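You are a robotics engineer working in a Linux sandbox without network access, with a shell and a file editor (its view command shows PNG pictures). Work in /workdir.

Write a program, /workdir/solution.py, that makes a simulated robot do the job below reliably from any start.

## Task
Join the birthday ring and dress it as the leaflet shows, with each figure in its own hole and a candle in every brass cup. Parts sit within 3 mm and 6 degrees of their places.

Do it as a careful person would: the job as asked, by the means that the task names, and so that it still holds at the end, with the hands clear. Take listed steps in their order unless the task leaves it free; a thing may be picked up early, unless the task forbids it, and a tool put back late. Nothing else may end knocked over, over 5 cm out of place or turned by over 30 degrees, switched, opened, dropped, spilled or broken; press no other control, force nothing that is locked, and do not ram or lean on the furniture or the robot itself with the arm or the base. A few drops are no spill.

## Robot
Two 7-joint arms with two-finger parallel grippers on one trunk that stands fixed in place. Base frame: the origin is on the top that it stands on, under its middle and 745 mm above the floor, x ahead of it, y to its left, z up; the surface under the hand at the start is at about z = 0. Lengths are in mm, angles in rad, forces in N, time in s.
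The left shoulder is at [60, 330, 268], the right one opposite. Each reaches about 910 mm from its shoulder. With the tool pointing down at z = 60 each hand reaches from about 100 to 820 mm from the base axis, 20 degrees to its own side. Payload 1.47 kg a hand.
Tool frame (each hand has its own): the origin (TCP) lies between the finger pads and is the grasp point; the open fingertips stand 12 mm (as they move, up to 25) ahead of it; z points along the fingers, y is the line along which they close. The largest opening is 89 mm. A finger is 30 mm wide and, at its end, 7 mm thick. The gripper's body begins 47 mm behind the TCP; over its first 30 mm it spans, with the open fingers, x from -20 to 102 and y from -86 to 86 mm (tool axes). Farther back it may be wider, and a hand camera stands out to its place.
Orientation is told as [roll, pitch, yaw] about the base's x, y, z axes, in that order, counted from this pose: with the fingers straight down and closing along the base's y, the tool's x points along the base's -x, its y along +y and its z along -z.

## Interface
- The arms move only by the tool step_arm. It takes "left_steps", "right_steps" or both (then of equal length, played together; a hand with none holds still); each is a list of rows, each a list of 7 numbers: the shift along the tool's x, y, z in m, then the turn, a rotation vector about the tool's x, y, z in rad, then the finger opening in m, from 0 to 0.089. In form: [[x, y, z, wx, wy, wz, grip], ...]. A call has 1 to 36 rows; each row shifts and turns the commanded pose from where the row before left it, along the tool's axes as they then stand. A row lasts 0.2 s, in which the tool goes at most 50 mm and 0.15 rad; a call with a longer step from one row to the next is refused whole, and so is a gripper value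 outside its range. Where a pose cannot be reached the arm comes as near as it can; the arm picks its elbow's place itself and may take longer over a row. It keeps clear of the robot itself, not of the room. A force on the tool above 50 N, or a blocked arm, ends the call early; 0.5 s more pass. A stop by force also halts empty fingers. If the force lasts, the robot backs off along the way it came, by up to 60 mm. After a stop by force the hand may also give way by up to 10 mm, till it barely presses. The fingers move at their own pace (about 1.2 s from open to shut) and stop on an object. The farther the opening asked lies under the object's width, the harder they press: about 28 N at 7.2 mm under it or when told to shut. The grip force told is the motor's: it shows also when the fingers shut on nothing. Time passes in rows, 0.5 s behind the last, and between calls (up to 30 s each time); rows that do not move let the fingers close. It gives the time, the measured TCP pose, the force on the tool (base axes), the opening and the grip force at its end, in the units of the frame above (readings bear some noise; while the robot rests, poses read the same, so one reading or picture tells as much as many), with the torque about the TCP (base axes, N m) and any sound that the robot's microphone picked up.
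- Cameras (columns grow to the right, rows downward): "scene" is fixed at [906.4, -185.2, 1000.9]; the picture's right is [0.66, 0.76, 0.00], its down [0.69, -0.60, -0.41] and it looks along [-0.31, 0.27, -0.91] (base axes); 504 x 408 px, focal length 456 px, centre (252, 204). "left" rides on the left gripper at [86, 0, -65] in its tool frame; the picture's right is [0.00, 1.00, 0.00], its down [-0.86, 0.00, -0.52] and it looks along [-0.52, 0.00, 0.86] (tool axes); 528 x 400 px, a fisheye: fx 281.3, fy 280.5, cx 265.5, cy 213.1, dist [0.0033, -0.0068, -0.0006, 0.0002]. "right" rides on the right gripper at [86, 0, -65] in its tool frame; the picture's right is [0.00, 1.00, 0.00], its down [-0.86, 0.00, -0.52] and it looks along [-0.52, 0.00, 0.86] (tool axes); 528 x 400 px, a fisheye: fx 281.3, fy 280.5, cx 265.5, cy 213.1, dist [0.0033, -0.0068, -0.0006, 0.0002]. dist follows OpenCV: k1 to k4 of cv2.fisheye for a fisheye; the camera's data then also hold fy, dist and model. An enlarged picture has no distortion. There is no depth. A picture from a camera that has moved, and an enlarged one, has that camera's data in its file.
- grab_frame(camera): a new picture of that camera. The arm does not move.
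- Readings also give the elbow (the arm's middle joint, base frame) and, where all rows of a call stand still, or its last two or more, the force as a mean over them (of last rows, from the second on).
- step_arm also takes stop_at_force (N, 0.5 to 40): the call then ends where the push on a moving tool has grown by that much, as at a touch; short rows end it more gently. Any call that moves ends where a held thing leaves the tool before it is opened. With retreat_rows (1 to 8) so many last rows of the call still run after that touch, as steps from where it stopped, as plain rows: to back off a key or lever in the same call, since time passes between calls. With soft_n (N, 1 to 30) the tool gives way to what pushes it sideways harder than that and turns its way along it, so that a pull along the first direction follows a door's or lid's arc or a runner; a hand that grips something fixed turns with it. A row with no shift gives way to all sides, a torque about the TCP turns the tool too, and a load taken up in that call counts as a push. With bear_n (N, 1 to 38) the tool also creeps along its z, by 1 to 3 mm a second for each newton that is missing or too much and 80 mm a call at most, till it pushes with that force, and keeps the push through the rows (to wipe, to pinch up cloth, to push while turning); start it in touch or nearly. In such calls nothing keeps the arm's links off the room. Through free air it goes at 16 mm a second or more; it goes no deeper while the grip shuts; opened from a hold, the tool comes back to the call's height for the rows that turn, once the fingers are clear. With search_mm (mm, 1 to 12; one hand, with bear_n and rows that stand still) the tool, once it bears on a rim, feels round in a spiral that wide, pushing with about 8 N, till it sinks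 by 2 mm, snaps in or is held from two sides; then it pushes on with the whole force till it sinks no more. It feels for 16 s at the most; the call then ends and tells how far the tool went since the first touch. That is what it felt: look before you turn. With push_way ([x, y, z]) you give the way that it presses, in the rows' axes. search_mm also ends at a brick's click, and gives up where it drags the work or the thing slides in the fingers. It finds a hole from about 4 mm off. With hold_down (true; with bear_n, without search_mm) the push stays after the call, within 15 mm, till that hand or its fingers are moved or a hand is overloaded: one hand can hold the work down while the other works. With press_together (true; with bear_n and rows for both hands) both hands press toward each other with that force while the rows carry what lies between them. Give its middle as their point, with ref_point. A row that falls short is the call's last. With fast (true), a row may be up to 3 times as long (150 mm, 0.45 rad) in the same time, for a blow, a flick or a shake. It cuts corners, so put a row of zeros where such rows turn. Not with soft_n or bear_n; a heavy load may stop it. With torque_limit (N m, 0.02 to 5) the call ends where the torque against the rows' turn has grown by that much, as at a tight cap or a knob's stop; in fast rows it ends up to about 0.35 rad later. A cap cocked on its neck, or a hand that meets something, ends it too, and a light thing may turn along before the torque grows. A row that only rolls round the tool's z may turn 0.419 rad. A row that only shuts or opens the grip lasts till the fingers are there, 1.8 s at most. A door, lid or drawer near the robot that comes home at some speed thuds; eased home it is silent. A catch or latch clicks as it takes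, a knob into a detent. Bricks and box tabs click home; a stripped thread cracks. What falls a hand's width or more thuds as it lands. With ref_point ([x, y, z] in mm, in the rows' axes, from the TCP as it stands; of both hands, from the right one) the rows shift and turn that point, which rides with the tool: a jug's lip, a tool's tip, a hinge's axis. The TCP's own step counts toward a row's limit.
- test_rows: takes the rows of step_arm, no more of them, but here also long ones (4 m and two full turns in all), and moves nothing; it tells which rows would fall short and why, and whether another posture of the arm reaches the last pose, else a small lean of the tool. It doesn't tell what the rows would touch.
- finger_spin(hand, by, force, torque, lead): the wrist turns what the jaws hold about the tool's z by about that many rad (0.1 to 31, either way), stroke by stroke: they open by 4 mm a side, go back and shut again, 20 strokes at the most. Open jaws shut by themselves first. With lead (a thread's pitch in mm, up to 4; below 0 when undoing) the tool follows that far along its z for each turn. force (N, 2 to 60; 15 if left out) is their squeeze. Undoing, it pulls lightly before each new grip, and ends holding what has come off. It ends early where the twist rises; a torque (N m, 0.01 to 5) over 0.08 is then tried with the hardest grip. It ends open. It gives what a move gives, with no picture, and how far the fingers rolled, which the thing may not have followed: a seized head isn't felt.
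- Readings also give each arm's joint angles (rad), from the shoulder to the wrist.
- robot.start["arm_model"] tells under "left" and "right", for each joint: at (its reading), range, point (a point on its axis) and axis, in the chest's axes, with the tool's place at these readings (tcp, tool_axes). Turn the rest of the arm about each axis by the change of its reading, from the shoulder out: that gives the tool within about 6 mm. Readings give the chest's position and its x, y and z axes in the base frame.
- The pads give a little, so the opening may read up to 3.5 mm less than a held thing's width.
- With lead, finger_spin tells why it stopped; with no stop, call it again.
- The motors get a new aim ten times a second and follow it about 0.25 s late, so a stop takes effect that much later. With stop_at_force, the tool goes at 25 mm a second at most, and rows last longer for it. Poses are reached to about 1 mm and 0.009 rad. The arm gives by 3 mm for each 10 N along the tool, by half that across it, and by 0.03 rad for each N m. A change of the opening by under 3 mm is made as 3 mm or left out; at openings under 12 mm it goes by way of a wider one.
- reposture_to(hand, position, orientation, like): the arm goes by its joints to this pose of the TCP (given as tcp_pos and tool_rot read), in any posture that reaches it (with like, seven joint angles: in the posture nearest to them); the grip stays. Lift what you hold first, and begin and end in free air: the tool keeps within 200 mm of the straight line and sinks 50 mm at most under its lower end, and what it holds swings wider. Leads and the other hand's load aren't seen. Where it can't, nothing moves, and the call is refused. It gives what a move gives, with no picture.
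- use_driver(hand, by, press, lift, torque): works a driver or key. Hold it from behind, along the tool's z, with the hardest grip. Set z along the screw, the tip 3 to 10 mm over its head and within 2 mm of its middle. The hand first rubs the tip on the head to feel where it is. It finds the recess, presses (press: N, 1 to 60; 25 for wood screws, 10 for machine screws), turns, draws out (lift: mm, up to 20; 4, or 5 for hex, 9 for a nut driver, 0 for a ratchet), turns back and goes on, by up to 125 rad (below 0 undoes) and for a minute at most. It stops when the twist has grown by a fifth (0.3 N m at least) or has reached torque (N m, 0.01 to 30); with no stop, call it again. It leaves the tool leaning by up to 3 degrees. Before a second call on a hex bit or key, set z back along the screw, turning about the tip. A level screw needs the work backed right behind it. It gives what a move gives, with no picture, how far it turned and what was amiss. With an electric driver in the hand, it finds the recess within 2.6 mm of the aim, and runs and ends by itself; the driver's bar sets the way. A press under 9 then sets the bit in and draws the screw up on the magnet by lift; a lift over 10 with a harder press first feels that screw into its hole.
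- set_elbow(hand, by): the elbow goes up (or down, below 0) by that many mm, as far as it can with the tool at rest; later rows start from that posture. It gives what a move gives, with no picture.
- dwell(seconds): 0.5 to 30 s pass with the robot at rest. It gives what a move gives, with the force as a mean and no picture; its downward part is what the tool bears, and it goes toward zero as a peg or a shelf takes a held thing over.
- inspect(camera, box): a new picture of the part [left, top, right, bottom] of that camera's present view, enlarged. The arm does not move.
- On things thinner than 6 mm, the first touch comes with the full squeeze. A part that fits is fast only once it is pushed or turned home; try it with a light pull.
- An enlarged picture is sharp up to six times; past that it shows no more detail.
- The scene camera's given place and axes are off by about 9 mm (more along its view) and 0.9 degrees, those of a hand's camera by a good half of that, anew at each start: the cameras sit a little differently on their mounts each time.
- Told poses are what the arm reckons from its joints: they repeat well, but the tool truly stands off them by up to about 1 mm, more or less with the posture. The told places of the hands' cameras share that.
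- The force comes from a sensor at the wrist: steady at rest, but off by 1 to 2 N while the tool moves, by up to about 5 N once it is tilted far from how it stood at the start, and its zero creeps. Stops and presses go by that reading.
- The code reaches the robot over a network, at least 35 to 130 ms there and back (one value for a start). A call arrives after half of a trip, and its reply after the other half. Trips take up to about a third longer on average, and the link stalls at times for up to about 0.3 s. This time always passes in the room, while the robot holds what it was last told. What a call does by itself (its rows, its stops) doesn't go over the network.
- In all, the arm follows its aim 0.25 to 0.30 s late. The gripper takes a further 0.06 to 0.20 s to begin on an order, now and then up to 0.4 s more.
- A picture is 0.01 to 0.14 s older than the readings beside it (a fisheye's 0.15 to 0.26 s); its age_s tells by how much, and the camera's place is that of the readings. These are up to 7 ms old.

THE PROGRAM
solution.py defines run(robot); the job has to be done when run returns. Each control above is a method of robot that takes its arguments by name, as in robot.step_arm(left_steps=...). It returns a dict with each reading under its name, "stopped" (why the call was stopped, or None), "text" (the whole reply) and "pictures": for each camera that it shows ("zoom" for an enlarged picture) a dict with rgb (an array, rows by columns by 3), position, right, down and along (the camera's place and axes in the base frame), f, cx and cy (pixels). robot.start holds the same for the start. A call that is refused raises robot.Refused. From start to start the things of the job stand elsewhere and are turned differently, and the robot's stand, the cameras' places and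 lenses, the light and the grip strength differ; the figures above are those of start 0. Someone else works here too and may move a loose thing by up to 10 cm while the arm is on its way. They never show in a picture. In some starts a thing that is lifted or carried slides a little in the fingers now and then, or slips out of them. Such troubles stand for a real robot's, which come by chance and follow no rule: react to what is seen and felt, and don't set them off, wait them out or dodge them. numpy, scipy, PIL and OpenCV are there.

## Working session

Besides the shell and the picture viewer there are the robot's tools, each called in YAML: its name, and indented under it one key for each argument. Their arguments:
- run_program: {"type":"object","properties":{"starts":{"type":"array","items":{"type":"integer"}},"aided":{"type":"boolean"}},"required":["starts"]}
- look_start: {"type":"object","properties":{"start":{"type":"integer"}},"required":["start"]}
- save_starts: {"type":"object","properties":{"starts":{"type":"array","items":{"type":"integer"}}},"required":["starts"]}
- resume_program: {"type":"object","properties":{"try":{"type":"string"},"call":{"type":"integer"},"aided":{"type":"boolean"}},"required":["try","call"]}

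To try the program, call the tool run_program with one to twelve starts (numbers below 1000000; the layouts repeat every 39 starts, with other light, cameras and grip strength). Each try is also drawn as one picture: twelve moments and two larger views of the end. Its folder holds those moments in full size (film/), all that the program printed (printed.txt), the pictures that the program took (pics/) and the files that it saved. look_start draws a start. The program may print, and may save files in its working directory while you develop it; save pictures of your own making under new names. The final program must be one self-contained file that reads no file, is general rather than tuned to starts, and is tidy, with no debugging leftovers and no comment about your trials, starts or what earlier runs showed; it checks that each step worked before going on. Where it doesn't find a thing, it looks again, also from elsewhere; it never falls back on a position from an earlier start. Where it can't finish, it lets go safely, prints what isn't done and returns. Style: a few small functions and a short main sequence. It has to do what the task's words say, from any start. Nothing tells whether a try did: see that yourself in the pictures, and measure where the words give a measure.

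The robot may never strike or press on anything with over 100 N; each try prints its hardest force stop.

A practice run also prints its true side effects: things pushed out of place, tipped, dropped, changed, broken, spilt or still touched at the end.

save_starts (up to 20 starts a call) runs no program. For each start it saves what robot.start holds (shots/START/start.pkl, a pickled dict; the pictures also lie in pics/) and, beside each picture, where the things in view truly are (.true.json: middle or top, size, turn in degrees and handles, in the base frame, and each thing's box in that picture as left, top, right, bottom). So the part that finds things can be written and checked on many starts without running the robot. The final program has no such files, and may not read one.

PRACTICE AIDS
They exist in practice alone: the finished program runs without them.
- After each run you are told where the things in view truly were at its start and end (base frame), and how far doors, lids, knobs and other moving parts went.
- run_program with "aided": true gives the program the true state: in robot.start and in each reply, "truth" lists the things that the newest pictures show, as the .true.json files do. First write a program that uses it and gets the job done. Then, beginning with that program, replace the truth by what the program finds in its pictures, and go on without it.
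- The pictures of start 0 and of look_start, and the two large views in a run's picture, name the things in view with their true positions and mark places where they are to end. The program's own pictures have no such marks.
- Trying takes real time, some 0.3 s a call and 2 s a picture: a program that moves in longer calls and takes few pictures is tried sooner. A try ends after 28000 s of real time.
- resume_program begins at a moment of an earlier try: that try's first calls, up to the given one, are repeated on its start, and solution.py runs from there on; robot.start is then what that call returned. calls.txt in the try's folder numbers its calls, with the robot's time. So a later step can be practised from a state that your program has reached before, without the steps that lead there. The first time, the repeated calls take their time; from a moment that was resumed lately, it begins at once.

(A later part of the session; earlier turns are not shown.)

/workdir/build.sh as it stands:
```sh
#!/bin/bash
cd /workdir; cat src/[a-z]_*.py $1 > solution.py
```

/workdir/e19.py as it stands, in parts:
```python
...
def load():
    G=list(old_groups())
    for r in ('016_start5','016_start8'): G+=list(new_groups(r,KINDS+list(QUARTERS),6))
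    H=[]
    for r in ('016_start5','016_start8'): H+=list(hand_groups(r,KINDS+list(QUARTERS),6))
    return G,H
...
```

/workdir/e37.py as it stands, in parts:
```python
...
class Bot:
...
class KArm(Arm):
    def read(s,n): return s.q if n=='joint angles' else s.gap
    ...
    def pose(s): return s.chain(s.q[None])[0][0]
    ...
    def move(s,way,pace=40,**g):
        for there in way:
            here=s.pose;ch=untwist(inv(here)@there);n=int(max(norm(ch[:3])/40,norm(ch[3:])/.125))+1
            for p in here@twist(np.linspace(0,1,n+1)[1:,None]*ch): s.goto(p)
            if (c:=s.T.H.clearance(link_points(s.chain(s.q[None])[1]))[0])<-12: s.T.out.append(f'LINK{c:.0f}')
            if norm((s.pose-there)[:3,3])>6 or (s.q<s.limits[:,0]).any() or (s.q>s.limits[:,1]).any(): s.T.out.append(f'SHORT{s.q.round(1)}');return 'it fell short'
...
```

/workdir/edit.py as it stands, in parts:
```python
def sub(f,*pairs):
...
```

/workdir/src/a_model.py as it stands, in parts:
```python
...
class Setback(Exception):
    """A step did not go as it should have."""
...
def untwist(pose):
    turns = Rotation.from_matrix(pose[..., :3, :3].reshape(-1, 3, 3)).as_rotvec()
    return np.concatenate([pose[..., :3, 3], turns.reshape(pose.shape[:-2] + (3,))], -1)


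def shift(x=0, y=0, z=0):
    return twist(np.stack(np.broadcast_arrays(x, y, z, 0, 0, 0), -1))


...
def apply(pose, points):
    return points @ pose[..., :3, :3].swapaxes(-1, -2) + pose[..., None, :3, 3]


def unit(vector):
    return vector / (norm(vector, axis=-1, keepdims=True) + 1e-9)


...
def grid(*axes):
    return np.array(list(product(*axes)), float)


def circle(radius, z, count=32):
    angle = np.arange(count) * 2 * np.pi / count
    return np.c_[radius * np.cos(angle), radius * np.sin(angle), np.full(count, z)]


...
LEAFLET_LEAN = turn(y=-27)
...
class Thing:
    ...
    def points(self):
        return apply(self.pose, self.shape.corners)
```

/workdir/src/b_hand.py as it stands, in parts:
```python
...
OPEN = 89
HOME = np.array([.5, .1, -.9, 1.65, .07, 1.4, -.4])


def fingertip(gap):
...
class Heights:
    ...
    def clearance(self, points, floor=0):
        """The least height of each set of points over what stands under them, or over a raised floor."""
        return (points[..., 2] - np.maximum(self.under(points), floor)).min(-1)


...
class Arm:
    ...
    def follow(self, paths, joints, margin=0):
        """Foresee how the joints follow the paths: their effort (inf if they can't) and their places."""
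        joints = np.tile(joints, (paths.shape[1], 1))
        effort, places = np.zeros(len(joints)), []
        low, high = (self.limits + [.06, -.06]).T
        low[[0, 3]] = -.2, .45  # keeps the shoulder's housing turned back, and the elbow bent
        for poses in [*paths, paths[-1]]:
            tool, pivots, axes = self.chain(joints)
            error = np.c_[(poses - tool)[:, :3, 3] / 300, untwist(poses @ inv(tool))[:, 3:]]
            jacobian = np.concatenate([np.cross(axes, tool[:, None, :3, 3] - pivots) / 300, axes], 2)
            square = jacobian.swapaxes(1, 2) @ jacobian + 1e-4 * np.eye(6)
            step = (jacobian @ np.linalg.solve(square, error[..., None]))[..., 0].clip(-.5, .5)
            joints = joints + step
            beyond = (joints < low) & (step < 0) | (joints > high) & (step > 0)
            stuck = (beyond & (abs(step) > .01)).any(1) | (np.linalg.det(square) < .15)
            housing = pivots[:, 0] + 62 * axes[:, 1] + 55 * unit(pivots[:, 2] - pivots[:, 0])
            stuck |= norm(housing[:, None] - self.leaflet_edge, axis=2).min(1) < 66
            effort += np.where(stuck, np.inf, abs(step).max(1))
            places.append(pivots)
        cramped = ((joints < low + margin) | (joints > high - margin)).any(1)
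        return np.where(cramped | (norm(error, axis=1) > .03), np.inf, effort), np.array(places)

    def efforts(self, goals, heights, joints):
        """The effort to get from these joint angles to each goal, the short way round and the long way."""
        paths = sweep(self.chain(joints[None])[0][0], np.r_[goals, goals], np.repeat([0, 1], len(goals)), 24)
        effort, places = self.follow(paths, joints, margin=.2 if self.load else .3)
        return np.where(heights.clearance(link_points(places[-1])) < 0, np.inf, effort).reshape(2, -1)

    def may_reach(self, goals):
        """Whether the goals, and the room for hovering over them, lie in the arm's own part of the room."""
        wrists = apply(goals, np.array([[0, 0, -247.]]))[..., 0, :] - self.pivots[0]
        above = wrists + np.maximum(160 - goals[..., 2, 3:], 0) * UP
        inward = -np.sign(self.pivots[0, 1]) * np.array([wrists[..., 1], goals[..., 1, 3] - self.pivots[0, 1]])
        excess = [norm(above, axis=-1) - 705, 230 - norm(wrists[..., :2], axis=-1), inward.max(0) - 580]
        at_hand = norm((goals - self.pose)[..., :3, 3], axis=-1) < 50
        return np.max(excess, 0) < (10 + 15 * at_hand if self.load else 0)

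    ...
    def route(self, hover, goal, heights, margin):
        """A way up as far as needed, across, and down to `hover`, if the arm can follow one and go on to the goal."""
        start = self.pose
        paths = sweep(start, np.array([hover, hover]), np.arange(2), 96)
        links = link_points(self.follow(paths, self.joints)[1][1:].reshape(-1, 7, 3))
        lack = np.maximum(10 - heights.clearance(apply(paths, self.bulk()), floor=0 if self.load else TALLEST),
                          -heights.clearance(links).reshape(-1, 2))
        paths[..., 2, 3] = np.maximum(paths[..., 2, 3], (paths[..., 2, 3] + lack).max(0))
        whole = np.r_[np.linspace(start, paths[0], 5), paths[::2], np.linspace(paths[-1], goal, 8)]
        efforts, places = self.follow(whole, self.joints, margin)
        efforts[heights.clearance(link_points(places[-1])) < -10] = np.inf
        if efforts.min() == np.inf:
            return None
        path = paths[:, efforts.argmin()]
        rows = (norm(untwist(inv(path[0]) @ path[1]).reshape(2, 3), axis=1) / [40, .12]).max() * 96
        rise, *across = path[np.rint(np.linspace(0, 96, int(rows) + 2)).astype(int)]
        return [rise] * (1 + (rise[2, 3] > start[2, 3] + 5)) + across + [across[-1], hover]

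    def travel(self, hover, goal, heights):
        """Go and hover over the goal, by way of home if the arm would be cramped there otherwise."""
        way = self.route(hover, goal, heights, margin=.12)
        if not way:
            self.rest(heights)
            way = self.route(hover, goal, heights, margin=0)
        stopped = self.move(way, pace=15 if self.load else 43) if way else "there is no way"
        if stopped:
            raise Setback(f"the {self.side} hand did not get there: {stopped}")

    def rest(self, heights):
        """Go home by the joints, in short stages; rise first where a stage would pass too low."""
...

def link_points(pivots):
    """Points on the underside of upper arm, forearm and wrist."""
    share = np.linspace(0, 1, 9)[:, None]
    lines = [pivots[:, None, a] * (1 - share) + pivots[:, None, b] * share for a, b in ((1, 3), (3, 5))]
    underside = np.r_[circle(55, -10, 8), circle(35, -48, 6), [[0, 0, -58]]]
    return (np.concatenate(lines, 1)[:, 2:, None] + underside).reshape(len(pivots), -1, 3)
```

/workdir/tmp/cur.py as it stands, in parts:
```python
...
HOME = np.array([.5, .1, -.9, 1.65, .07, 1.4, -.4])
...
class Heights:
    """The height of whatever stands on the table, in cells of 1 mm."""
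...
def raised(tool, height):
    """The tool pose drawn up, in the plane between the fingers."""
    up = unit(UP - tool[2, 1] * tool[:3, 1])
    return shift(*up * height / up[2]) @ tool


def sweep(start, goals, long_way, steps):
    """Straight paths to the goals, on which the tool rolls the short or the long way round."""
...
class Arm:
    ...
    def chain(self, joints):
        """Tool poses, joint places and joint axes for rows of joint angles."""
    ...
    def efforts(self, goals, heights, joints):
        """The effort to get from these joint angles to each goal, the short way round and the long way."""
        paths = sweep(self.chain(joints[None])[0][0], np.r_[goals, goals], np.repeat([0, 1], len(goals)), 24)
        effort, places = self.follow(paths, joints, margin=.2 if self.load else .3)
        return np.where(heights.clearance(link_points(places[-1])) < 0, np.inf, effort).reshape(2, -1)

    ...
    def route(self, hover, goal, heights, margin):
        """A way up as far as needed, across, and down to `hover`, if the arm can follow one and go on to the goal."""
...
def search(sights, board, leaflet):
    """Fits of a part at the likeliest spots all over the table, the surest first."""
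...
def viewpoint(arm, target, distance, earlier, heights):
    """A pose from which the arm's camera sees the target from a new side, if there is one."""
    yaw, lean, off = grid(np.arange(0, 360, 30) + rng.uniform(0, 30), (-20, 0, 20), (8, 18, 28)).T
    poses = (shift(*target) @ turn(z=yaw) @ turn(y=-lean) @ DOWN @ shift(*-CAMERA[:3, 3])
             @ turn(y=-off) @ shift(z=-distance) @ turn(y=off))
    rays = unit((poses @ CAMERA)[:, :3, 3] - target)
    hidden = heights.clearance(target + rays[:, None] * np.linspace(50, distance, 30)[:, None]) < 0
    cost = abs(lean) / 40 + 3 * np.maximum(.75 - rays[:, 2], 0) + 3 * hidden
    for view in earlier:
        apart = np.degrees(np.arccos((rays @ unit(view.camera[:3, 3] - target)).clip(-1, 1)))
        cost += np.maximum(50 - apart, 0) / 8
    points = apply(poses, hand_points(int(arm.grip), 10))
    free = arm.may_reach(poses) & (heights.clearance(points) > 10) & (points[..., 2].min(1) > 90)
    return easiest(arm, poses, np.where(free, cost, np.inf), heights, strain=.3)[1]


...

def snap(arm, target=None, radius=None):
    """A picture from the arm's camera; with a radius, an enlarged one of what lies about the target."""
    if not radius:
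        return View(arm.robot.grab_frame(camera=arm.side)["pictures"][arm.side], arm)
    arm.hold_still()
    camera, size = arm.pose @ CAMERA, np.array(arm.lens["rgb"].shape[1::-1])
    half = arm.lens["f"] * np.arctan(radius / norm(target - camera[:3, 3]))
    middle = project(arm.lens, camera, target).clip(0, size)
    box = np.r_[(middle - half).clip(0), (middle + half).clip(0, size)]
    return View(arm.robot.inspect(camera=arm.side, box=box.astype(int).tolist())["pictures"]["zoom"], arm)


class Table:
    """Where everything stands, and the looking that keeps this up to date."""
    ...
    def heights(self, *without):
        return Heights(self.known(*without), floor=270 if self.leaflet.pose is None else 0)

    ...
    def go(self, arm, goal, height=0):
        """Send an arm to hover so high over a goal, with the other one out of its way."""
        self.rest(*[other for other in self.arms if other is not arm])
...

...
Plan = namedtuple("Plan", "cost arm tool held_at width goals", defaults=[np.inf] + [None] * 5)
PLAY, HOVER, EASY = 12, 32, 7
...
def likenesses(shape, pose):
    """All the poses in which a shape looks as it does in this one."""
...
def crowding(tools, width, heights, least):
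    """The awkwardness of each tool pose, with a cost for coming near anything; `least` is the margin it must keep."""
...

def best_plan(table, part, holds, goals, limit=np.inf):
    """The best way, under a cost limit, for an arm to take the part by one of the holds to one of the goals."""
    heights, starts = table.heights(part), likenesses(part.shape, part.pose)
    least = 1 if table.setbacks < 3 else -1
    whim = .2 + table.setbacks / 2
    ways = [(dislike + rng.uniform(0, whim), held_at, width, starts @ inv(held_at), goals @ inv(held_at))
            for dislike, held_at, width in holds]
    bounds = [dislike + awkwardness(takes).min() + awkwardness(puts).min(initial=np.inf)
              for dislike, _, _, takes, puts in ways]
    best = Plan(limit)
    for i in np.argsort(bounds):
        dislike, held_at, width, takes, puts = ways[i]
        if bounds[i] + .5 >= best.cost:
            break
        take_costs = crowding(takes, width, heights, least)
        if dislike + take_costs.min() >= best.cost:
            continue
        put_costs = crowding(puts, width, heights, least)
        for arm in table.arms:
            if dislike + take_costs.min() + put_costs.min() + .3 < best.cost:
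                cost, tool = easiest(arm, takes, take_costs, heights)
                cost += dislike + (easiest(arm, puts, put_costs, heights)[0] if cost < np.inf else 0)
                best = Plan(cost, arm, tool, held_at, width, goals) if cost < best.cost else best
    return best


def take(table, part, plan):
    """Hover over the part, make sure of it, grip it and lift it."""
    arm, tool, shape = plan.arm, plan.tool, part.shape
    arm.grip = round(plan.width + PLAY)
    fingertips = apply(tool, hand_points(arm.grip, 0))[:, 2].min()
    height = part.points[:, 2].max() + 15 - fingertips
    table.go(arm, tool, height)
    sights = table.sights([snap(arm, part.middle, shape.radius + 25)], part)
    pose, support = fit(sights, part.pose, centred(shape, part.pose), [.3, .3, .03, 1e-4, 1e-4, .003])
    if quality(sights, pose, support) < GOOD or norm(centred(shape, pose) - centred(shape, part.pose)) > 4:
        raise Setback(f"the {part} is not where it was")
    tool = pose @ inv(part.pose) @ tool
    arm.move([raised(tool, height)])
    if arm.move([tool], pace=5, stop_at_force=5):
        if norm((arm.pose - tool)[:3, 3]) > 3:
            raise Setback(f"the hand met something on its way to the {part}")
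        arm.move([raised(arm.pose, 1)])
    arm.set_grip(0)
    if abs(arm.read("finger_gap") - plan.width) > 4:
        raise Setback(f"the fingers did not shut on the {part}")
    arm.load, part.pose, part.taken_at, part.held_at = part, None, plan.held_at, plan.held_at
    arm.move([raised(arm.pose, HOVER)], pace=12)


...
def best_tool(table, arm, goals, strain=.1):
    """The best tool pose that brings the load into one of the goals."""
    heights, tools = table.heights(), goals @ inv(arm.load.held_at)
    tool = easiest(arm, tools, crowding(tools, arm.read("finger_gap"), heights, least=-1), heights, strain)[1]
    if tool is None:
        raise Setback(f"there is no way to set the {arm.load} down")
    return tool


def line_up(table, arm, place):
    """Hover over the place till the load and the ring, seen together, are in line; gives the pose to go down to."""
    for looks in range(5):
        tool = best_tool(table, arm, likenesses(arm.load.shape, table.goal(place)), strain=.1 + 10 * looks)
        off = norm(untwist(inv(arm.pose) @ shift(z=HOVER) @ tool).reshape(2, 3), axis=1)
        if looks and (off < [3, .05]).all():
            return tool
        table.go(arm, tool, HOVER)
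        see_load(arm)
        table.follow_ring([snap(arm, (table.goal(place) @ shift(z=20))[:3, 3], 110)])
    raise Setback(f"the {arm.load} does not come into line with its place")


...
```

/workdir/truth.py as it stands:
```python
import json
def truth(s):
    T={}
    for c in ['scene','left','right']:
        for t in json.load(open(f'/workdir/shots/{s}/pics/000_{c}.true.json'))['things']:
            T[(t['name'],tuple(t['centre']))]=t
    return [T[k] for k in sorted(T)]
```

```bash
cd /workdir; cp -r src tmp/src_031; cat rp.py; echo ------; cat e37.py; echo -----; cat edit.py; nproc
```

```text
"""replay helpers for rec.pkl"""
from off import *
def records(run):
    f=open(f'runs/{run}/rec.pkl','rb');R={}
    try:
        while 1: d=pickle.load(f);R[d['n']]=d
    except EOFError: return R
ST=pickle.load(open('shots/0/start.pkl','rb'))
class NoBot: start=ST
def build(d):
    """view, things, load"""
    a=FakeArm(NoBot,d['side']);a.pose=d['tool'];a.gap=d['gap'];a.mount=d['mount'];a.grey=d['grey'];W=[]
    for k,p,pl,h in d['world']: t=Thing(k);t.pose=p;t.place=pl;t.held_at=h;W.append(t)
    a.load=W[d['load']] if d['load'] is not None else None
    v=View(dict(d['lens'],rgb=cv2.imdecode(d['jpg'],1)),a);v.W=W;v.d=d
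    return v
def known(v,*wo): return [t for t in v.W if t.pose is not None and t not in wo]
def draw(v,pairs,k=1):
    im=cv2.resize(v.lens['rgb'],None,fx=k,fy=k,interpolation=cv2.INTER_CUBIC)
    for t,pose,others,col in pairs:
        P,N,*_=Sight(v,t,others).outline(pose,max(1.,t.shape.radius/100)) if 1 else 0
        if len(P)==0: continue
        for u in (v.pixels(P)+.5)*k-.5: cv2.circle(im,(int(u[0]*16),int(u[1]*16)),10,col,-1,shift=4)
    return im
MAG=(255,0,255);CY=(0,255,255)
def show(run,ns,cols=3,scale=1,k=1):
    R=records(run);ims=[]
    for n in ns:
        v=build(R[n]);pairs=[(t,t.pose,known(v,t),MAG) for t in known(v) if v.shows(t.middle) or t.shape.radius>60]
        if v.load: pairs.append((v.load,v.tool@v.load.held_at,[],CY))
        im=draw(v,pairs,k);cv2.putText(im,str(n),(5,20),0,.7,(255,255,255),2);ims.append(im)
    sheet(ims,cols,scale=scale)
if __name__=='__main__': show(sys.argv[1],[int(a) for a in sys.argv[2:]])
------
"""stress test of the planner: kinematic arms, random toppled parts.  e37.py seed0 seed1 [layouts]"""
from e12 import *
import cur,traceback
from multiprocessing import Pool
from scipy.optimize import least_squares
LY=pickle.load(open('tmp/lying.pkl','rb'))
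class Bot:
    class Refused(Exception): pass
    def __init__(s,st): s.start=st
class KArm(Arm):
    def read(s,n): return s.q if n=='joint angles' else s.gap
    @property
    def pose(s): return s.chain(s.q[None])[0][0]
    def goto(s,pose):
        for _ in range(3):
            tool,piv,ax=s.chain(s.q[None]);e=np.r_[(pose-tool[0])[:3,3]/300,untwist(pose@inv(tool[0]))[3:]]
            J=np.concatenate([np.cross(ax[0],tool[0,:3,3]-piv[0])/300,ax[0]],1)
            s.q=s.q+J@np.linalg.solve(J.T@J+1e-5*np.eye(6),e)
    def move(s,way,pace=40,**g):
        for there in way:
            here=s.pose;ch=untwist(inv(here)@there);n=int(max(norm(ch[:3])/40,norm(ch[3:])/.125))+1
            for p in here@twist(np.linspace(0,1,n+1)[1:,None]*ch): s.goto(p)
            if (c:=s.T.H.clearance(link_points(s.chain(s.q[None])[1]))[0])<-12: s.T.out.append(f'LINK{c:.0f}')
            if norm((s.pose-there)[:3,3])>6 or (s.q<s.limits[:,0]).any() or (s.q>s.limits[:,1]).any(): s.T.out.append(f'SHORT{s.q.round(1)}');return 'it fell short'
    def rest(s,h):
        if abs(s.q-HOME).max()>.3: s.T.rests+=bool(s.load)
        s.q=HOME-[.1,0,-.1,0,0,0,0]
    def set_grip(s,g): s.grip=g;s.gap=g
def topple(T,p,r,near,R=100):
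    H=T.heights(p)
    for _ in range(300):
        rest=p.shape.rests[r.integers(len(p.shape.rests))] if r.random()<.3 else p.shape.rests[-1]
        a=r.uniform(0,6.28);d=R*r.random()**.5
        pose=shift(near[0]+d*np.cos(a),near[1]+d*np.sin(a))@turn(z=r.uniform(0,360))@rest
        pts=apply(pose,np.r_[p.shape.corners,p.shape.cloud]);u=H.under(pts)
        if u.max()<=9 and u.min()==u.max() and pts[:,0].max()<T.board.pose[0,3]+185: p.pose=shift(z=u.max())@pose;return
def world(s,seed):
    r=np.random.default_rng(seed*100+s);T=Table(Bot(pickle.load(open(f'shots/{s}/start.pkl','rb'))));W=truthworld(s);T.out=[];T.rests=0
    for a in T.arms: a.__class__=KArm;a.q=HOME-[.1,0,-.1,0,0,0,0];a.gap=89;a.T=T
    T.board.pose=W[0].pose;T.green.pose=W[1].pose;T.leaflet.pose=W[0].pose@shift(-195)
    for t in W[2:]:
        if t.kind=='leaflet': T.leaflet.pose=t.pose;continue
        p=next(p for p in T.parts if p.kind==t.kind and p.pose is None);p.pose=t.pose
        if t.shape.is_round and t.tilt>3:
            p.pose=shift(*t.centre)@turn(z=r.uniform(0,360))@turn(y=t.tilt)@shift(*-t.shape.middle)
        if (s,t.kind) in LY and t.tilt>15: p.pose=LY[s,t.kind]
    for a in T.arms: a.leaflet_edge=apply(T.leaflet.pose@LEAFLET_LEAN,grid([0],range(-210,211,20),[297]))
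    for p in T.parts:
        if p.pose is None:
            p.pose=T.board.pose@shift(-105,144+54*r.integers(4),10);topple(T,p,r,p.middle)
    return T,r
def one(job):
    s,seed=job;T,r=world(s,seed);out=T.out;t0=time.time();cur.rng=np.random.default_rng(seed)
    T.H=Heights([T.board,T.leaflet])
    todo={T.parts[i] for i in r.choice(np.arange(1,16),3)} if seed else set()
    def take(T,p,plan):
        a=plan.arm;a.grip=plan.width+PLAY;T.go(a,plan.tool,50);a.move([plan.tool]);a.move([raised(plan.tool,HOVER)]);a.grip=0
        a.gap=plan.width;a.load=p;p.held_at=plan.held_at@shift(*r.normal(0,.5,3));p.was=f'{tilt(p.pose):.0f}@{p.middle[0]:.0f},{p.middle[1]:.0f}';p.pose=None;T.plan=plan
    def fin(T,arm,goals,tag):
        tool=best_tool(T,arm,goals);T.go(arm,tool,HOVER);arm.move([tool]);arm.move([shift(z=HOVER)@tool]);p=arm.load;p.pose=tool@p.held_at;arm.load=None;pl=T.plan;arm.set_grip(arm.gap+11)
        if tag or pl.cost>7: out.append(f"{tag}{p.kind[:3]}{p.was}{'>%.0f'%tilt(p.pose) if tag else ''}{arm.side[0].upper()}:{pl.cost:.0f}({tilt(pl.tool@DOWN):.0f},{tilt(tool@DOWN):.0f})")
        return p
    def insert(T,arm,place): fin(T,arm,likenesses(arm.load.shape,T.goal(place)),'').place=place
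    def locate(p):
        if p in todo:
            todo.remove(p);topple(T,p,r,p.middle if r.random()<.6 else T.centre(),100 if r.random()<.7 else 200)
        T.look(p.middle,200,3);return True
    cur.snap=lambda arm,*a:types.SimpleNamespace(camera=arm.pose@CAMERA)
    cur.take=take;cur.insert=insert;cur.set_down=lambda T,arm,b:fin(T,arm,b,'m-');T.locate=locate
    for k in range(45):
        if not T.unfilled(): break
        try: advance(T,T.unfilled()[0])
        except Setback as e:
            out.append(f'!!{e}');T.setbacks+=1
            pickle.dump(dict(world=[(t.kind,t.pose,bool(t.place),t.held_at) for t in [T.board,T.leaflet,*T.parts]]),open(f'tmp/w_{s}_{seed}.pkl','wb'))
            for a in T.arms:
                if a.load: p=a.load;p.pose=a.pose@p.held_at;topple(T,p,r,p.middle,200);a.load=None
                a.rest(None)
            if T.setbacks>3: break
    return f"{'FAIL' if T.unfilled() else 'ok'} {s}/{seed} {time.time()-t0:.0f}s via{T.rests} "+' '.join(out)
if __name__=='__main__':
    for o in Pool(2).imap(one,[(int(s),k) for k in range(int(sys.argv[1]),int(sys.argv[2])) for s in sys.argv[3:] or range(39)]): print(o,flush=True)
-----
def sub(f,*pairs):
    f=f if '.' in f else __import__('glob').glob(f'/workdir/src/{f}_*.py')[0]; s=open(f).read()
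    for a,b in zip(pairs[::2],pairs[1::2]):
        if isinstance(a,tuple):
            i=s.index(a[0]);j=s.index(a[1],i) if a[1] else len(s);s=s[:i]+b+s[j:]
        else:
            assert s.count(a)==1,(f,a,s.count(a));s=s.replace(a,b)
    open(f,'w').write(s)
2
```

```bash
cd /workdir; head -30 off.py; head -12 e12.py; cat > e63.py <<'EOF'
"""why was a load taken by way of home?"""
from e37 import *
import re
def recs(run):
    f=open(f'runs/{run}/rec.pkl','rb');R=[]
    try:
        while 1: d=pickle.load(f);d.pop('jpg');R.append(d)
    except EOFError: return R
def table_of(run,d):
    s=int(run.split('start')[1])%39
    T=Table(Bot(pickle.load(open(f'shots/{s}/start.pkl','rb'))));T.out=[];T.rests=0
    for t,(k,p,pl,h) in zip([T.board,T.leaflet,*T.parts],d['world']): t.pose=p;t.held_at=h
    for a,q in zip(T.arms,d['joints']):
        a.__class__=KArm;a.q=q;a.gap=d['gap'];a.T=T;a.leaflet_edge=apply(T.leaflet.pose@LEAFLET_LEAN,grid([0],range(-210,211,20),[297]))
    T.H=Heights([T.board,T.leaflet])
    return T
if __name__=='__main__':
  for run,c in [('023_start100',144),('023_start103',778),('023_start98',279),('024_start120',676),('029_start163',508),('029_start173',762),('029_start175',258)]:
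    L=open(f'runs/{run}/log.txt').read();v=int(re.search(rf'c{c} v(\d+) +took',L).group(1))
    R=recs(run);d,e=R[v-1],R[v]
    T=table_of(run,d);a=T.arms[d['side']=='right'];p=[T.board,T.leaflet,*T.parts][e['load']]
    p.held_at=e['world'][e['load']][3];tool=p.pose@inv(p.held_at);a.gap=e['gap'];a.grip=0
    i=a.q.copy()
    if p.shape.is_round:
        ts=likenesses(p.shape,p.pose)@inv(p.held_at);tool=ts[norm((ts-a.pose)[:,:3,:3],axis=(1,2)).argmin()]
    a.move([raised(tool,HOVER)]);a.load=p;p.pose=None;H=T.heights()
    goal=shift(z=-HOVER)@e['tool'];goals=likenesses(p.shape,goal@p.held_at)@inv(p.held_at)
    ef=a.efforts(goals,H,a.q).min(0);eh=a.efforts(goals,H,HOME).min(0)
    print(run,p.kind,a.side,a.pose[:3,3].round(),'->',goal[:3,3].round(),'q',a.q.round(2),'then',e['joints'][d['side']=='right'].round(2))
    print('   direct',np.isfinite(ef).sum(),'home',np.isfinite(eh).sum(),'chosen: direct',a.efforts(goal[None],H,a.q).round(1).ravel(),'route',[bool(a.route(shift(z=HOVER)@goal,goal,H,m)) for m in (.12,0)], 'routes',sum(bool(a.route(shift(z=HOVER)@g,g,H,.12)) for g in goals))
  print(a.limits)
EOF
python e63.py 2>&1 | tail -40
```

```text
"""offline helpers"""
import glob,pickle,types,time,sys,subprocess
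src=''.join(open(f).read() for f in sorted(glob.glob('/workdir/src/[a-z]_*.py'))); open('/workdir/tmp/cur.py','w').write(src)
sys.path.insert(0,'/workdir/tmp')
from cur import *
from truth import truth
from known import KNOWN
class FakeArm(Arm):
    pose=None
    def read(s,n): return s.gap
def loadviews(s,pat='runs/01[45]_start%d'):
    st=pickle.load(open(f'shots/{s}/start.pkl','rb')); r=types.SimpleNamespace(start=st); arms={h:FakeArm(r,h) for h in('left','right')}; V=[]
    for tag,side,pic,tool,gap in pickle.load(open(glob.glob(pat%s)[0]+'/views.pkl','rb')):
        a=arms[side];a.pose=tool;a.gap=gap;v=View(pic,a);v.tag=tag;V.append(v)
    return arms,V
STARTS=[0,1,4,7,13,19,26,27,32,38]
def overlay(v,things,k=1):
    im=cv2.resize(v.lens['rgb'],None,fx=k,fy=k,interpolation=cv2.INTER_CUBIC)
    for t in things:
        if t.pose is None: continue
        P,N,*_=Sight(v,t,[]).outline(t.pose,max(1.,t.shape.radius/100))
        for u in (v.pixels(P)+.5)*k-.5: cv2.circle(im,(int(u[0]*16),int(u[1]*16)),6,(255,0,255),-1,shift=4)
    return im
def sheet(ims,cols,name='tmp/a.png',scale=1):
    h=max(i.shape[0] for i in ims);w=max(i.shape[1] for i in ims);S=np.zeros((h*-(-len(ims)//cols),w*cols,3),np.uint8)
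    for k,i in enumerate(ims): S[k//cols*h:k//cols*h+i.shape[0],k%cols*w:k%cols*w+i.shape[1]]=i
    cv2.imwrite(name,cv2.resize(S,None,fx=scale,fy=scale,interpolation=cv2.INTER_AREA)[...,::-1])
from off import *
M=pickle.load(open('tmp/mounts.pkl','rb'))
def truthworld(s):
    _,bx,by,lf,_=KNOWN[s]; out=[]
    b=Thing('board');b.pose=shift(bx,by);g=Thing('green');g.pose=shift(bx-108.6,by,9)@turn(z=180);out=[b,g];b.ok=g.ok=True
    for x in truth(s):
        n=x['name']
        if 'green' in n or 'board' in n: continue
        k='leaflet' if 'leaflet' in n else 'cup' if 'cup' in n else 'candle' if 'candle' in n else n.split()[0] if 'quarter' in n else n.split()[1]
        t=Thing(k);t.ok=x['tilt']<1;t.tilt=x['tilt'];t.centre=x['centre']
        if k=='leaflet': t.pose=shift(*x['centre'][:2])@turn(z=x['yaw']-90)@shift(96)
        elif 'quarter' in n: t.pose=shift(*x['centre'][:2],x['centre'][2]-10)@turn(z=x['yaw']+90)@shift(8.6)
023_start100 yellow right [ 647. -317.   69.] -> [ 525. -126.   38.] q [ 0.9   1.08 -1.24  1.64  1.07  1.24  0.23] then [ 0.72  0.37 -0.31  2.08  0.17  0.73 -2.64]
   direct 0 home 1 chosen: direct [inf inf] route [False, True] routes 0
023_start103 candle right [ 613. -262.  111.] -> [ 466. -174.  100.] q [ 1.    0.73 -1.07  1.79  0.73  1.08  1.01] then [ 0.77  0.02 -0.4   2.32  0.01  0.8   0.75]
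   direct 24 home 21 chosen: direct [0.7 inf] route [False, False] routes 22
023_start98 cup right [ 696. -144.   71.] -> [ 565. -426.   34.] q [ 0.55  0.93 -0.34  1.15  0.09  1.16  1.87] then [ 0.15  0.7  -0.7   1.77  1.    1.4   0.57]
   direct 0 home 6 chosen: direct [inf inf] route [False, False] routes 0
024_start120 candle left [419. 306. 111.] -> [523.  75.  98.] q [ 2.5   0.23 -2.43  2.6   0.22  0.73 -1.79] then [ 0.87  0.32 -0.4   1.95  0.15  0.9  -0.76]
   direct 0 home 21 chosen: direct [inf inf] route [False, True] routes 0
029_start163 fir left [ 576. -138.   75.] -> [556. -81.  61.] q [ 0.66  0.77 -0.09  1.58  1.37  0.76 -2.02] then [ 1.09  0.68 -0.23  1.68 -1.02  0.85 -1.08]
   direct 6 home 12 chosen: direct [inf inf] route [False, False] routes 8
029_start173 candle left [471. 306. 110.] -> [576.  73. 100.] q [ 1.29 -0.03 -1.23  2.42 -0.04  0.73 -0.9 ] then [ 0.76  0.48 -0.35  1.72  0.18  0.99 -1.1 ]
   direct 22 home 22 chosen: direct [0.9 inf] route [True, True] routes 23
029_start175 cup right [721. -31.  68.] -> [ 626. -171.   25.] q [ 0.65  1.   -0.36  1.09  0.29  0.93  0.23] then [ 0.18  0.75 -0.27  1.71  1.3   1.29 -2.41]
   direct 0 home 4 chosen: direct [inf inf] route [False, False] routes 3
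[[-3.05433  3.05433]
 [-2.02458  2.05949]
 [-3.05433  3.05433]
 [-0.05236  3.15905]
 [-3.05433  3.05433]
 [-1.65806  3.10669]
 [-3.05433  3.05433]]
```

```bash
cd /workdir; cat > e64.py <<'EOF'
from e63 import *
def why(a,paths,joints):
    joints=np.tile(joints,(paths.shape[1],1));out=[[] for _ in joints]
    low,high=(a.limits+[.06,-.06]).T;low[[0,3]]=-.2,.45
    for k,poses in enumerate([*paths,paths[-1]]):
        tool,pivots,axes=a.chain(joints)
        error=np.c_[(poses-tool)[:,:3,3]/300,untwist(poses@inv(tool))[:,3:]]
        J=np.concatenate([np.cross(axes,tool[:,None,:3,3]-pivots)/300,axes],2);S=J.swapaxes(1,2)@J+1e-4*np.eye(6)
        step=(J@np.linalg.solve(S,error[...,None]))[...,0].clip(-.5,.5);joints=joints+step
        b=((joints<low)&(step<0)|(joints>high)&(step>0))&(abs(step)>.01);det=np.linalg.det(S)
        h=norm((pivots[:,0]+62*axes[:,1]+55*unit(pivots[:,2]-pivots[:,0]))[:,None]-a.leaflet_edge,axis=2).min(1)
        for i in range(len(joints)):
            if not out[i]:
                if b[i].any(): out[i]=f'J{b[i].argmax()+1}@{k}'
                elif det[i]<.15: out[i]=f'det@{k}'
                elif h[i]<66: out[i]=f'hous@{k}'
    cr=((joints<low+.2)|(joints>high-.2))
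    return [o or (f'cramp{c.argmax()+1}' if c.any() else 'ok') for o,c in zip(out,cr)]
for run,c in [('023_start100',144),('023_start103',778),('023_start98',279),('024_start120',676),('029_start163',508),('029_start175',258)]:
    L=open(f'runs/{run}/log.txt').read();v=int(re.search(rf'c{c} v(\d+) +took',L).group(1))
    R=recs(run);d,e=R[v-1],R[v]
    T=table_of(run,d);a=T.arms[d['side']=='right'];p=[T.board,T.leaflet,*T.parts][e['load']]
    p.held_at=e['world'][e['load']][3];tool=p.pose@inv(p.held_at);a.gap=e['gap'];a.grip=0
    if p.shape.is_round:
        ts=likenesses(p.shape,p.pose)@inv(p.held_at);tool=ts[norm((ts-a.pose)[:,:3,:3],axis=(1,2)).argmin()]
    a.move([raised(tool,HOVER)]);a.load=p;p.pose=None;H=T.heights()
    goal=shift(z=-HOVER)@e['tool'];goals=likenesses(p.shape,goal@p.held_at)@inv(p.held_at)
    w=why(a,sweep(a.pose,np.r_[goals,goals],np.repeat([0,1],len(goals)),24),a.q)
    from collections import Counter
    f=a.follow;log=[]
    a.follow=lambda paths,j,m=0:(log.append((why(a,paths,j),paths[:,0,2,3].max().round())),f(paths,j,m))[1]
    a.route(shift(z=HOVER)@goal,goal,H,0)
    print(run,p.kind,Counter(x.split('@')[0] for x in w).most_common(4),'route:',log)
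EOF
python e64.py 2>&1 | tail
```

```text
023_start100 yellow [('cramp7', 2)] route: [(['cramp7', 'cramp7'], np.float64(70.0)), (['cramp7', 'cramp7'], np.float64(84.0))]
023_start103 candle [('ok', 24), ('J7', 22), ('cramp7', 2)] route: [(['ok', 'J7@38'], np.float64(132.0)), (['det@52', 'J7@24'], np.float64(147.0))]
023_start98 cup [('J4', 14), ('J1', 12), ('J7', 10), ('J2', 7)] route: [(['cramp1', 'J7@23'], np.float64(71.0)), (['J1@49', 'J7@17'], np.float64(71.0))]
024_start120 candle [('J7', 22), ('cramp1', 15), ('J1', 11)] route: [(['cramp1', 'J7@25'], np.float64(130.0)), (['cramp1', 'J7@17'], np.float64(135.0))]
029_start163 fir [('J7', 24), ('J4', 11), ('ok', 10), ('J5', 3)] route: [(['ok', 'J7@79'], np.float64(93.0)), (['ok', 'J7@45'], np.float64(139.0))]
029_start175 cup [('J4', 16), ('J1', 12), ('J6', 8), ('J7', 7)] route: [(['J1@76', 'J7@77'], np.float64(68.0)), (['J1@51', 'J7@42'], np.float64(134.0))]
```

```bash
cd /workdir; (OMP_NUM_THREADS=1 OPENBLAS_NUM_THREADS=1 timeout 3000 python e37.py 0 3 > tmp/e37_old.txt 2>&1 &) ; sleep 20; python - <<'EOF'
from edit import sub
sub('b',
'''their effort (inf if they can't) and their places."""
        joints = np.tile(joints, (paths.shape[1], 1))
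        effort, places = np.zeros(len(joints)), []''',
'''their effort (inf if they can't) and their angles."""
        joints = np.tile(joints, (paths.shape[1], 1))
        effort, angles = np.zeros(len(joints)), []''',
'''            places.append(pivots)
''','''            angles.append(joints)
''',
'np.inf, effort), np.array(places)','np.inf, effort), np.array(angles)',
('    def efforts(self','    def may_reach'),
'''    def links(self, joints):
        """For rows of joint angles, points on the underside of upper arm, forearm and wrist."""
        pivots, share = self.chain(joints)[1], np.linspace(0, 1, 9)[:, None]
        lines = [pivots[:, None, a] * (1 - share) + pivots[:, None, b] * share for a, b in ((1, 3), (3, 5))]
        underside = np.r_[circle(55, -10, 8), circle(35, -48, 6), [[0, 0, -58]]]
        return (np.concatenate(lines, 1)[:, 2:, None] + underside).reshape(len(pivots), -1, 3)

    def ways(self, goals, costs, heights, joints, strain=.1):
        """The goals that can be reached straight from these joint angles, with the effort added to their costs.

        The cheapest comes first.
        """
        able = np.flatnonzero(np.isfinite(costs) & self.may_reach(goals))
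        if not len(able):
            return []
        goals, costs = goals[np.r_[able, able]], costs[np.r_[able, able]]
        paths = sweep(self.chain(joints[None])[0][0], goals, np.repeat([0, 1], len(able)), 24)
        efforts, angles = self.follow(paths, joints, margin=.2 if self.load else .3)
        costs = np.where(heights.clearance(self.links(angles[-1])) < 0, np.inf, costs + strain * efforts)
        return [Way(costs[i], goals[i], angles[-1, i]) for i in np.argsort(costs) if costs[i] < np.inf]

''',
'links = link_points(self.follow(paths, self.joints)[1][1:].reshape(-1, 7, 3))',
'links = self.links(self.follow(paths, self.joints)[1][:-1].reshape(-1, 7))',
'''        efforts, places = self.follow(whole, self.joints, margin)
        efforts[heights.clearance(link_points(places[-1])) < -10] = np.inf''',
'''        efforts, angles = self.follow(whole, self.joints, margin)
        efforts[heights.clearance(self.links(angles[-1])) < -10] = np.inf''',
('        """Go and hover over the goal, by way of home','        stopped = self.move(way, pace=15'),
'''        """Go and hover over the goal. An empty hand goes by way of home if the arm would be cramped otherwise."""
        way = self.route(hover, goal, heights, margin=.12)
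        if not way and not self.load:
            self.rest(heights)
        way = way or self.route(hover, goal, heights, margin=0)
''',
('\n\ndef link_points',None),'',
'''HOME = np.array([.5, .1, -.9, 1.65, .07, 1.4, -.4])
''','''HOME = np.array([.5, .1, -.9, 1.65, .07, 1.4, -.4])
Way = namedtuple("Way", "cost pose joints")
''')
sub('e',
('    free = arm.may_reach(poses) &','def snap('),
'''    cost[(heights.clearance(points) <= 10) | (points[..., 2].min(1) <= 90)] = np.inf
    ways = arm.ways(poses, cost, heights, arm.joints, .3) + arm.ways(poses, cost + 1.8, heights, HOME, .3)
    return min(ways, key=lambda way: way.cost).pose if ways else None


''')
sub('f',
('''            if dislike + take_costs.min() + put_costs.min() + .3 < best.cost:''','''    return best


def take'''),
'''            if dislike + take_costs.min() + put_costs.min() + .3 < best.cost:
                cost, tool = carry_cost(arm, takes, take_costs, puts, put_costs, heights)
                best = Plan(cost + dislike, arm, tool, held_at, width, goals) if cost + dislike < best.cost else best
''',
'''def best_plan(''','''def carry_cost(arm, takes, take_costs, puts, put_costs, heights):
    """The cost of going from home to one of the takes, and from there straight to one of the puts; and that take."""
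    for first in arm.ways(takes, take_costs, heights, HOME)[:3]:
        for second in arm.ways(puts, put_costs, heights, first.joints):
            return first.cost + second.cost, first.pose
    return np.inf, None


def best_plan(''',
'''    table.go(arm, tool, height)
    sights = table.sights([snap(arm, part.middle''','''    table.rest(arm)
    table.go(arm, tool, height)
    sights = table.sights([snap(arm, part.middle''',
('    """The best tool pose that brings the load into one of the goals."""','def line_up'),
'''    """The best tool pose that brings the load into one of the goals, on a low and straight way."""
    heights, tools = table.heights(), goals @ inv(arm.load.held_at)
    costs = crowding(tools, arm.read("finger_gap"), heights, least=-1)
    for way in arm.ways(tools, costs, heights, arm.joints, strain):
        if arm.route(shift(z=HOVER) @ way.pose, way.pose, heights, margin=0):
            return way.pose
    raise Setback(f"there is no way to set the {arm.load} down")


''')
EOF
grep -n "easiest\|link_points\|efforts" src/*.py; tail -5 src/b_hand.py; head -3 src/c_see.py; cat tmp/e37_old.txt
```

```text
src/b_hand.py:169:        efforts, angles = self.follow(paths, joints, margin=.2 if self.load else .3)
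src/b_hand.py:170:        costs = np.where(heights.clearance(self.links(angles[-1])) < 0, np.inf, costs + strain * efforts)
src/b_hand.py:236:        efforts, angles = self.follow(whole, self.joints, margin)
src/b_hand.py:237:        efforts[heights.clearance(self.links(angles[-1])) < -10] = np.inf
src/b_hand.py:238:        if efforts.min() == np.inf:
src/b_hand.py:240:        path = paths[:, efforts.argmin()]
            try:
                self.note(self.robot.reposture_to(hand=self.side, position=path[-1, :3, 3].tolist(),
                                                  orientation=angles.tolist(), like=way[-1].tolist()))
            except self.robot.Refused:
                self.move(path)


# ------------------------------------------------------------------ pictures
```

```bash
cd /workdir; sed -e 's/link_points(s.chain(s.q\[None\])\[1\])/s.links(s.q[None])/' -e 's/a.grip=plan.width+PLAY;T.go/a.grip=plan.width+PLAY;T.rest(a);T.go/' e37.py > e65.py; diff e37.py e65.py | grep -c '^>'; sleep 500; cut -c1-200 tmp/e37_old.txt | head -30; wc -l tmp/e37_old.txt
```

```text
2
ok 0/0 32s via0 m-fir0@519,32>0L:1(0,0)
ok 1/0 44s via2 !!the left hand did not get there: there is no way m-cup110@502,585>63L:8(40,7)
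ok 2/0 33s via0 m-cup0@486,-111>0L:1(0,0)
ok 3/0 29s via1 
ok 4/0 50s via1 m-fir0@489,-256>0R:1(0,0) m-gno112@733,166>93L:4(2,17) gno93@668,400L:11(53,40)
ok 5/0 30s via0 
ok 6/0 33s via0 m-cup0@498,34>0L:1(0,0)
ok 7/0 51s via1 m-fir100@625,89>100R:2(10,10) m-cup63@745,131>0L:10(16,70) fir100@631,-117L:11(50,50)
ok 8/0 31s via0 m-cup0@565,-18>0R:1(0,0)
ok 9/0 28s via0 
ok 10/0 45s via0 m-fir0@547,88>0R:1(0,0) m-red0@685,-17>0R:2(0,0) m-cup63@646,384>0L:7(13,50)
ok 11/0 33s via0 m-fir0@440,131>0L:1(0,0)
ok 12/0 27s via0 
ok 13/0 30s via0 fir51@290,52L:9(1,50)
ok 14/0 28s via0 m-cup0@614,21>0L:1(0,0)
ok 15/0 31s via0 m-red0@707,-92>0R:1(0,0)
ok 16/0 26s via0 
ok 17/0 43s via0 m-cup63@746,237>0L:12(26,60) gno94@552,427L:12(24,70)
ok 18/0 29s via1 m-fir0@495,21>0L:1(0,0)
ok 19/0 40s via2 m-cup110@711,-31>63R:10(10,57) cup63@628,-190R:8(13,50) aco84@466,351L:7(24,60)
ok 20/0 52s via1 m-cup111@763,-145>63R:7(41,7) cup63@666,-282R:8(53,10) m-cup107@687,250>63L:5(7,37) fir73@587,25L:8(43,30) m-gno94@528,270>93L:2(4,3) gno93@453,441L:12(33,60)
ok 21/0 28s via0 m-blu0@591,-27>0R:1(0,0)
ok 22/0 28s via1 m-fir100@618,7>0R:12(30,70)
ok 23/0 26s via0 m-cup0@538,-53>0R:1(0,0)
ok 24/0 22s via0 
ok 25/0 31s via1 m-cup107@597,302>63L:7(7,37) cup63@583,358L:9(3,60)
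ok 26/0 35s via1 m-fir0@481,60>0L:1(0,0) m-gno70@396,160>93R:2(20,3) gno93@589,-250L:11(33,60)
ok 27/0 40s via1 m-gno60@563,416>0L:5(30,30) m-fir100@361,335>100L:3(10,10) fir100@693,85R:11(50,50)
ok 28/0 27s via0 
ok 29/0 34s via1 cup63@696,-170R:10(7,70)
31 tmp/e37_old.txt
```

```bash
cd /workdir; sleep 120; pkill -f e37.py; tail -n +31 tmp/e37_old.txt | cut -c1-200; (OMP_NUM_THREADS=1 OPENBLAS_NUM_THREADS=1 timeout 5000 python e65.py 0 3 > tmp/e65_a.txt 2>&1 &); sleep 450; cut -c1-260 tmp/e65_a.txt
```

```text
ok 30/0 33s via1 m-cup0@467,14>0L:1(0,0)
ok 31/0 29s via1 
ok 32/0 35s via0 m-blu0@633,-54>0R:1(0,0) fir56@333,-202L:7(26,30)
ok 33/0 55s via0 m-red0@706,14>0L:3(10,10) m-fir100@351,358>100L:4(15,0) fir100@683,48R:11(50,50)
ok 34/0 39s via1 m-fir0@403,-159>0L:1(0,0) m-cup0@442,7>0L:1(0,0)
ok 35/0 33s via1 gno70@573,199L:8(32,40)
ok 36/0 24s via0 
ok 0/0 42s via0 m-fir0@519,32>0L:1(0,0)
ok 1/0 40s via0 m-cup63@408,395>0L:7(13,50)
ok 2/0 37s via0 m-cup0@486,-111>0L:1(0,0)
ok 3/0 30s via0 
ok 4/0 71s via0 m-fir0@489,-256>0R:1(0,0) m-gno112@733,166>93L:4(14,17) gno93@549,378L:11(33,60)
ok 5/0 42s via0 
ok 6/0 47s via0 m-cup0@498,34>0L:1(0,0)
ok 7/0 66s via0 m-fir100@625,89>100L:2(10,10) m-cup63@745,131>0L:10(16,70) fir100@599,-146R:14(50,50)
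ok 8/0 42s via0 m-cup0@565,-18>0R:1(0,0)
ok 9/0 35s via0 
ok 10/0 53s via0 m-fir0@547,88>0R:1(0,0) m-red0@685,-17>0R:2(0,0) m-cup63@646,384>0L:7(13,50)
ok 11/0 48s via0 m-fir0@440,131>0L:1(0,0)
ok 12/0 42s via0 
ok 13/0 62s via0 fir51@290,52R:9(1,50)
ok 14/0 51s via0 m-cup0@614,21>0L:1(0,0)
ok 15/0 50s via0 m-red0@707,-92>0R:1(0,0)
ok 16/0 54s via0 
```

```bash
cd /workdir; sleep 570; tail -n +18 tmp/e65_a.txt | cut -c1-260
```

```text
ok 17/0 65s via0 m-cup63@746,237>0L:12(26,60) m-gno94@552,427>0L:11(34,60)
ok 18/0 51s via0 m-fir0@495,21>0L:1(0,0)
ok 19/0 84s via0 m-cup110@711,-31>110R:5(10,10) m-cup110@625,-166>63R:7(10,37) cup63@621,-157R:8(3,60) aco84@466,351L:7(44,40)
ok 20/0 82s via0 m-cup111@763,-145>63R:7(41,7) cup63@678,-242R:8(13,50) m-cup107@687,250>63L:5(7,37) fir73@587,25L:8(43,30) m-gno94@528,270>93L:1(4,3) gno93@593,438L:11(33,60)
ok 21/0 40s via0 m-blu0@591,-27>0R:1(0,0)
ok 22/0 42s via0 m-fir100@618,7>0L:12(30,70)
ok 23/0 39s via0 m-cup0@538,-53>0R:1(0,0)
ok 24/0 38s via0 
ok 25/0 47s via0 m-cup107@597,302>63L:7(7,37) cup63@462,232L:13(26,60)
ok 26/0 53s via0 m-fir0@481,60>0L:1(0,0) m-gno70@396,160>93R:2(20,3) gno93@589,-250L:11(33,60)
ok 27/0 54s via0 m-gno60@563,416>0L:5(30,30) m-fir100@361,335>100L:3(15,0) fir100@475,-186R:11(60,40)
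ok 28/0 40s via0 
ok 29/0 58s via0 m-cup63@696,-170>0R:9(14,60)
ok 30/0 52s via0 m-cup0@467,14>0L:1(0,0)
ok 31/0 36s via0 
ok 32/0 43s via0 m-blu0@633,-54>0L:1(0,0) fir56@333,-202L:7(26,30)
ok 33/0 60s via0 m-red0@706,14>0L:3(10,10) m-fir100@351,358>100L:3(15,0) fir100@683,48R:11(50,50)
ok 34/0 49s via0 m-fir0@403,-159>0L:1(0,0) m-cup0@442,7>0L:1(0,0)
ok 35/0 37s via0 gno70@573,199L:8(20,50)
ok 36/0 31s via0 
ok 37/0 37s via0 m-fir0@581,27>0L:1(0,0) m-cup0@485,-48>0L:1(0,0) m-cup63@434,334>0L:9(7,70)
ok 38/0 39s via0 m-cup0@488,52>0L:1(0,0) gno94@473,430L:12(34,60)
ok 0/1 62s via0 m-fir0@519,32>0L:1(0,0) m-can0@420,94>0L:1(0,0) !!there is no way to take the cup m-cup110@468,-27>110L:8(8,22) m-cup110@625,-161>63R:5(10,37) cup63@635,-146L:7(53,10)
ok 1/1 43s via0 m-cup110@510,136>63R:7(40,7) m-cup63@408,395>0L:6(13,50)
```

```bash
cd /workdir; ./build.sh dev_trace.py; cat lg.sh
```

```text
#!/bin/bash
# lg.sh run from to : compact log
sed -E "s/stopped: stopped in (row [0-9]+) \((left|right) hand\): the force on the tool changed by as much as was asked[^[]*/touch \1 /; s/step_arm //; s/\{'stop_at_force': ([0-9.]+)\}/g\1/; s/\{'bear_n': ([0-9.]+)\} stopped: None/bear\1/; s/ true tilt / T/; s/, /,/g; s/  +/ /g; s/-0\.0([],])/0\1/g; s/\b0\.0([],])/0\1/g" runs/$1/log.txt | sed -n "${2:-1},${3:-\$}p" | cut -c1-${W:-170}
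```

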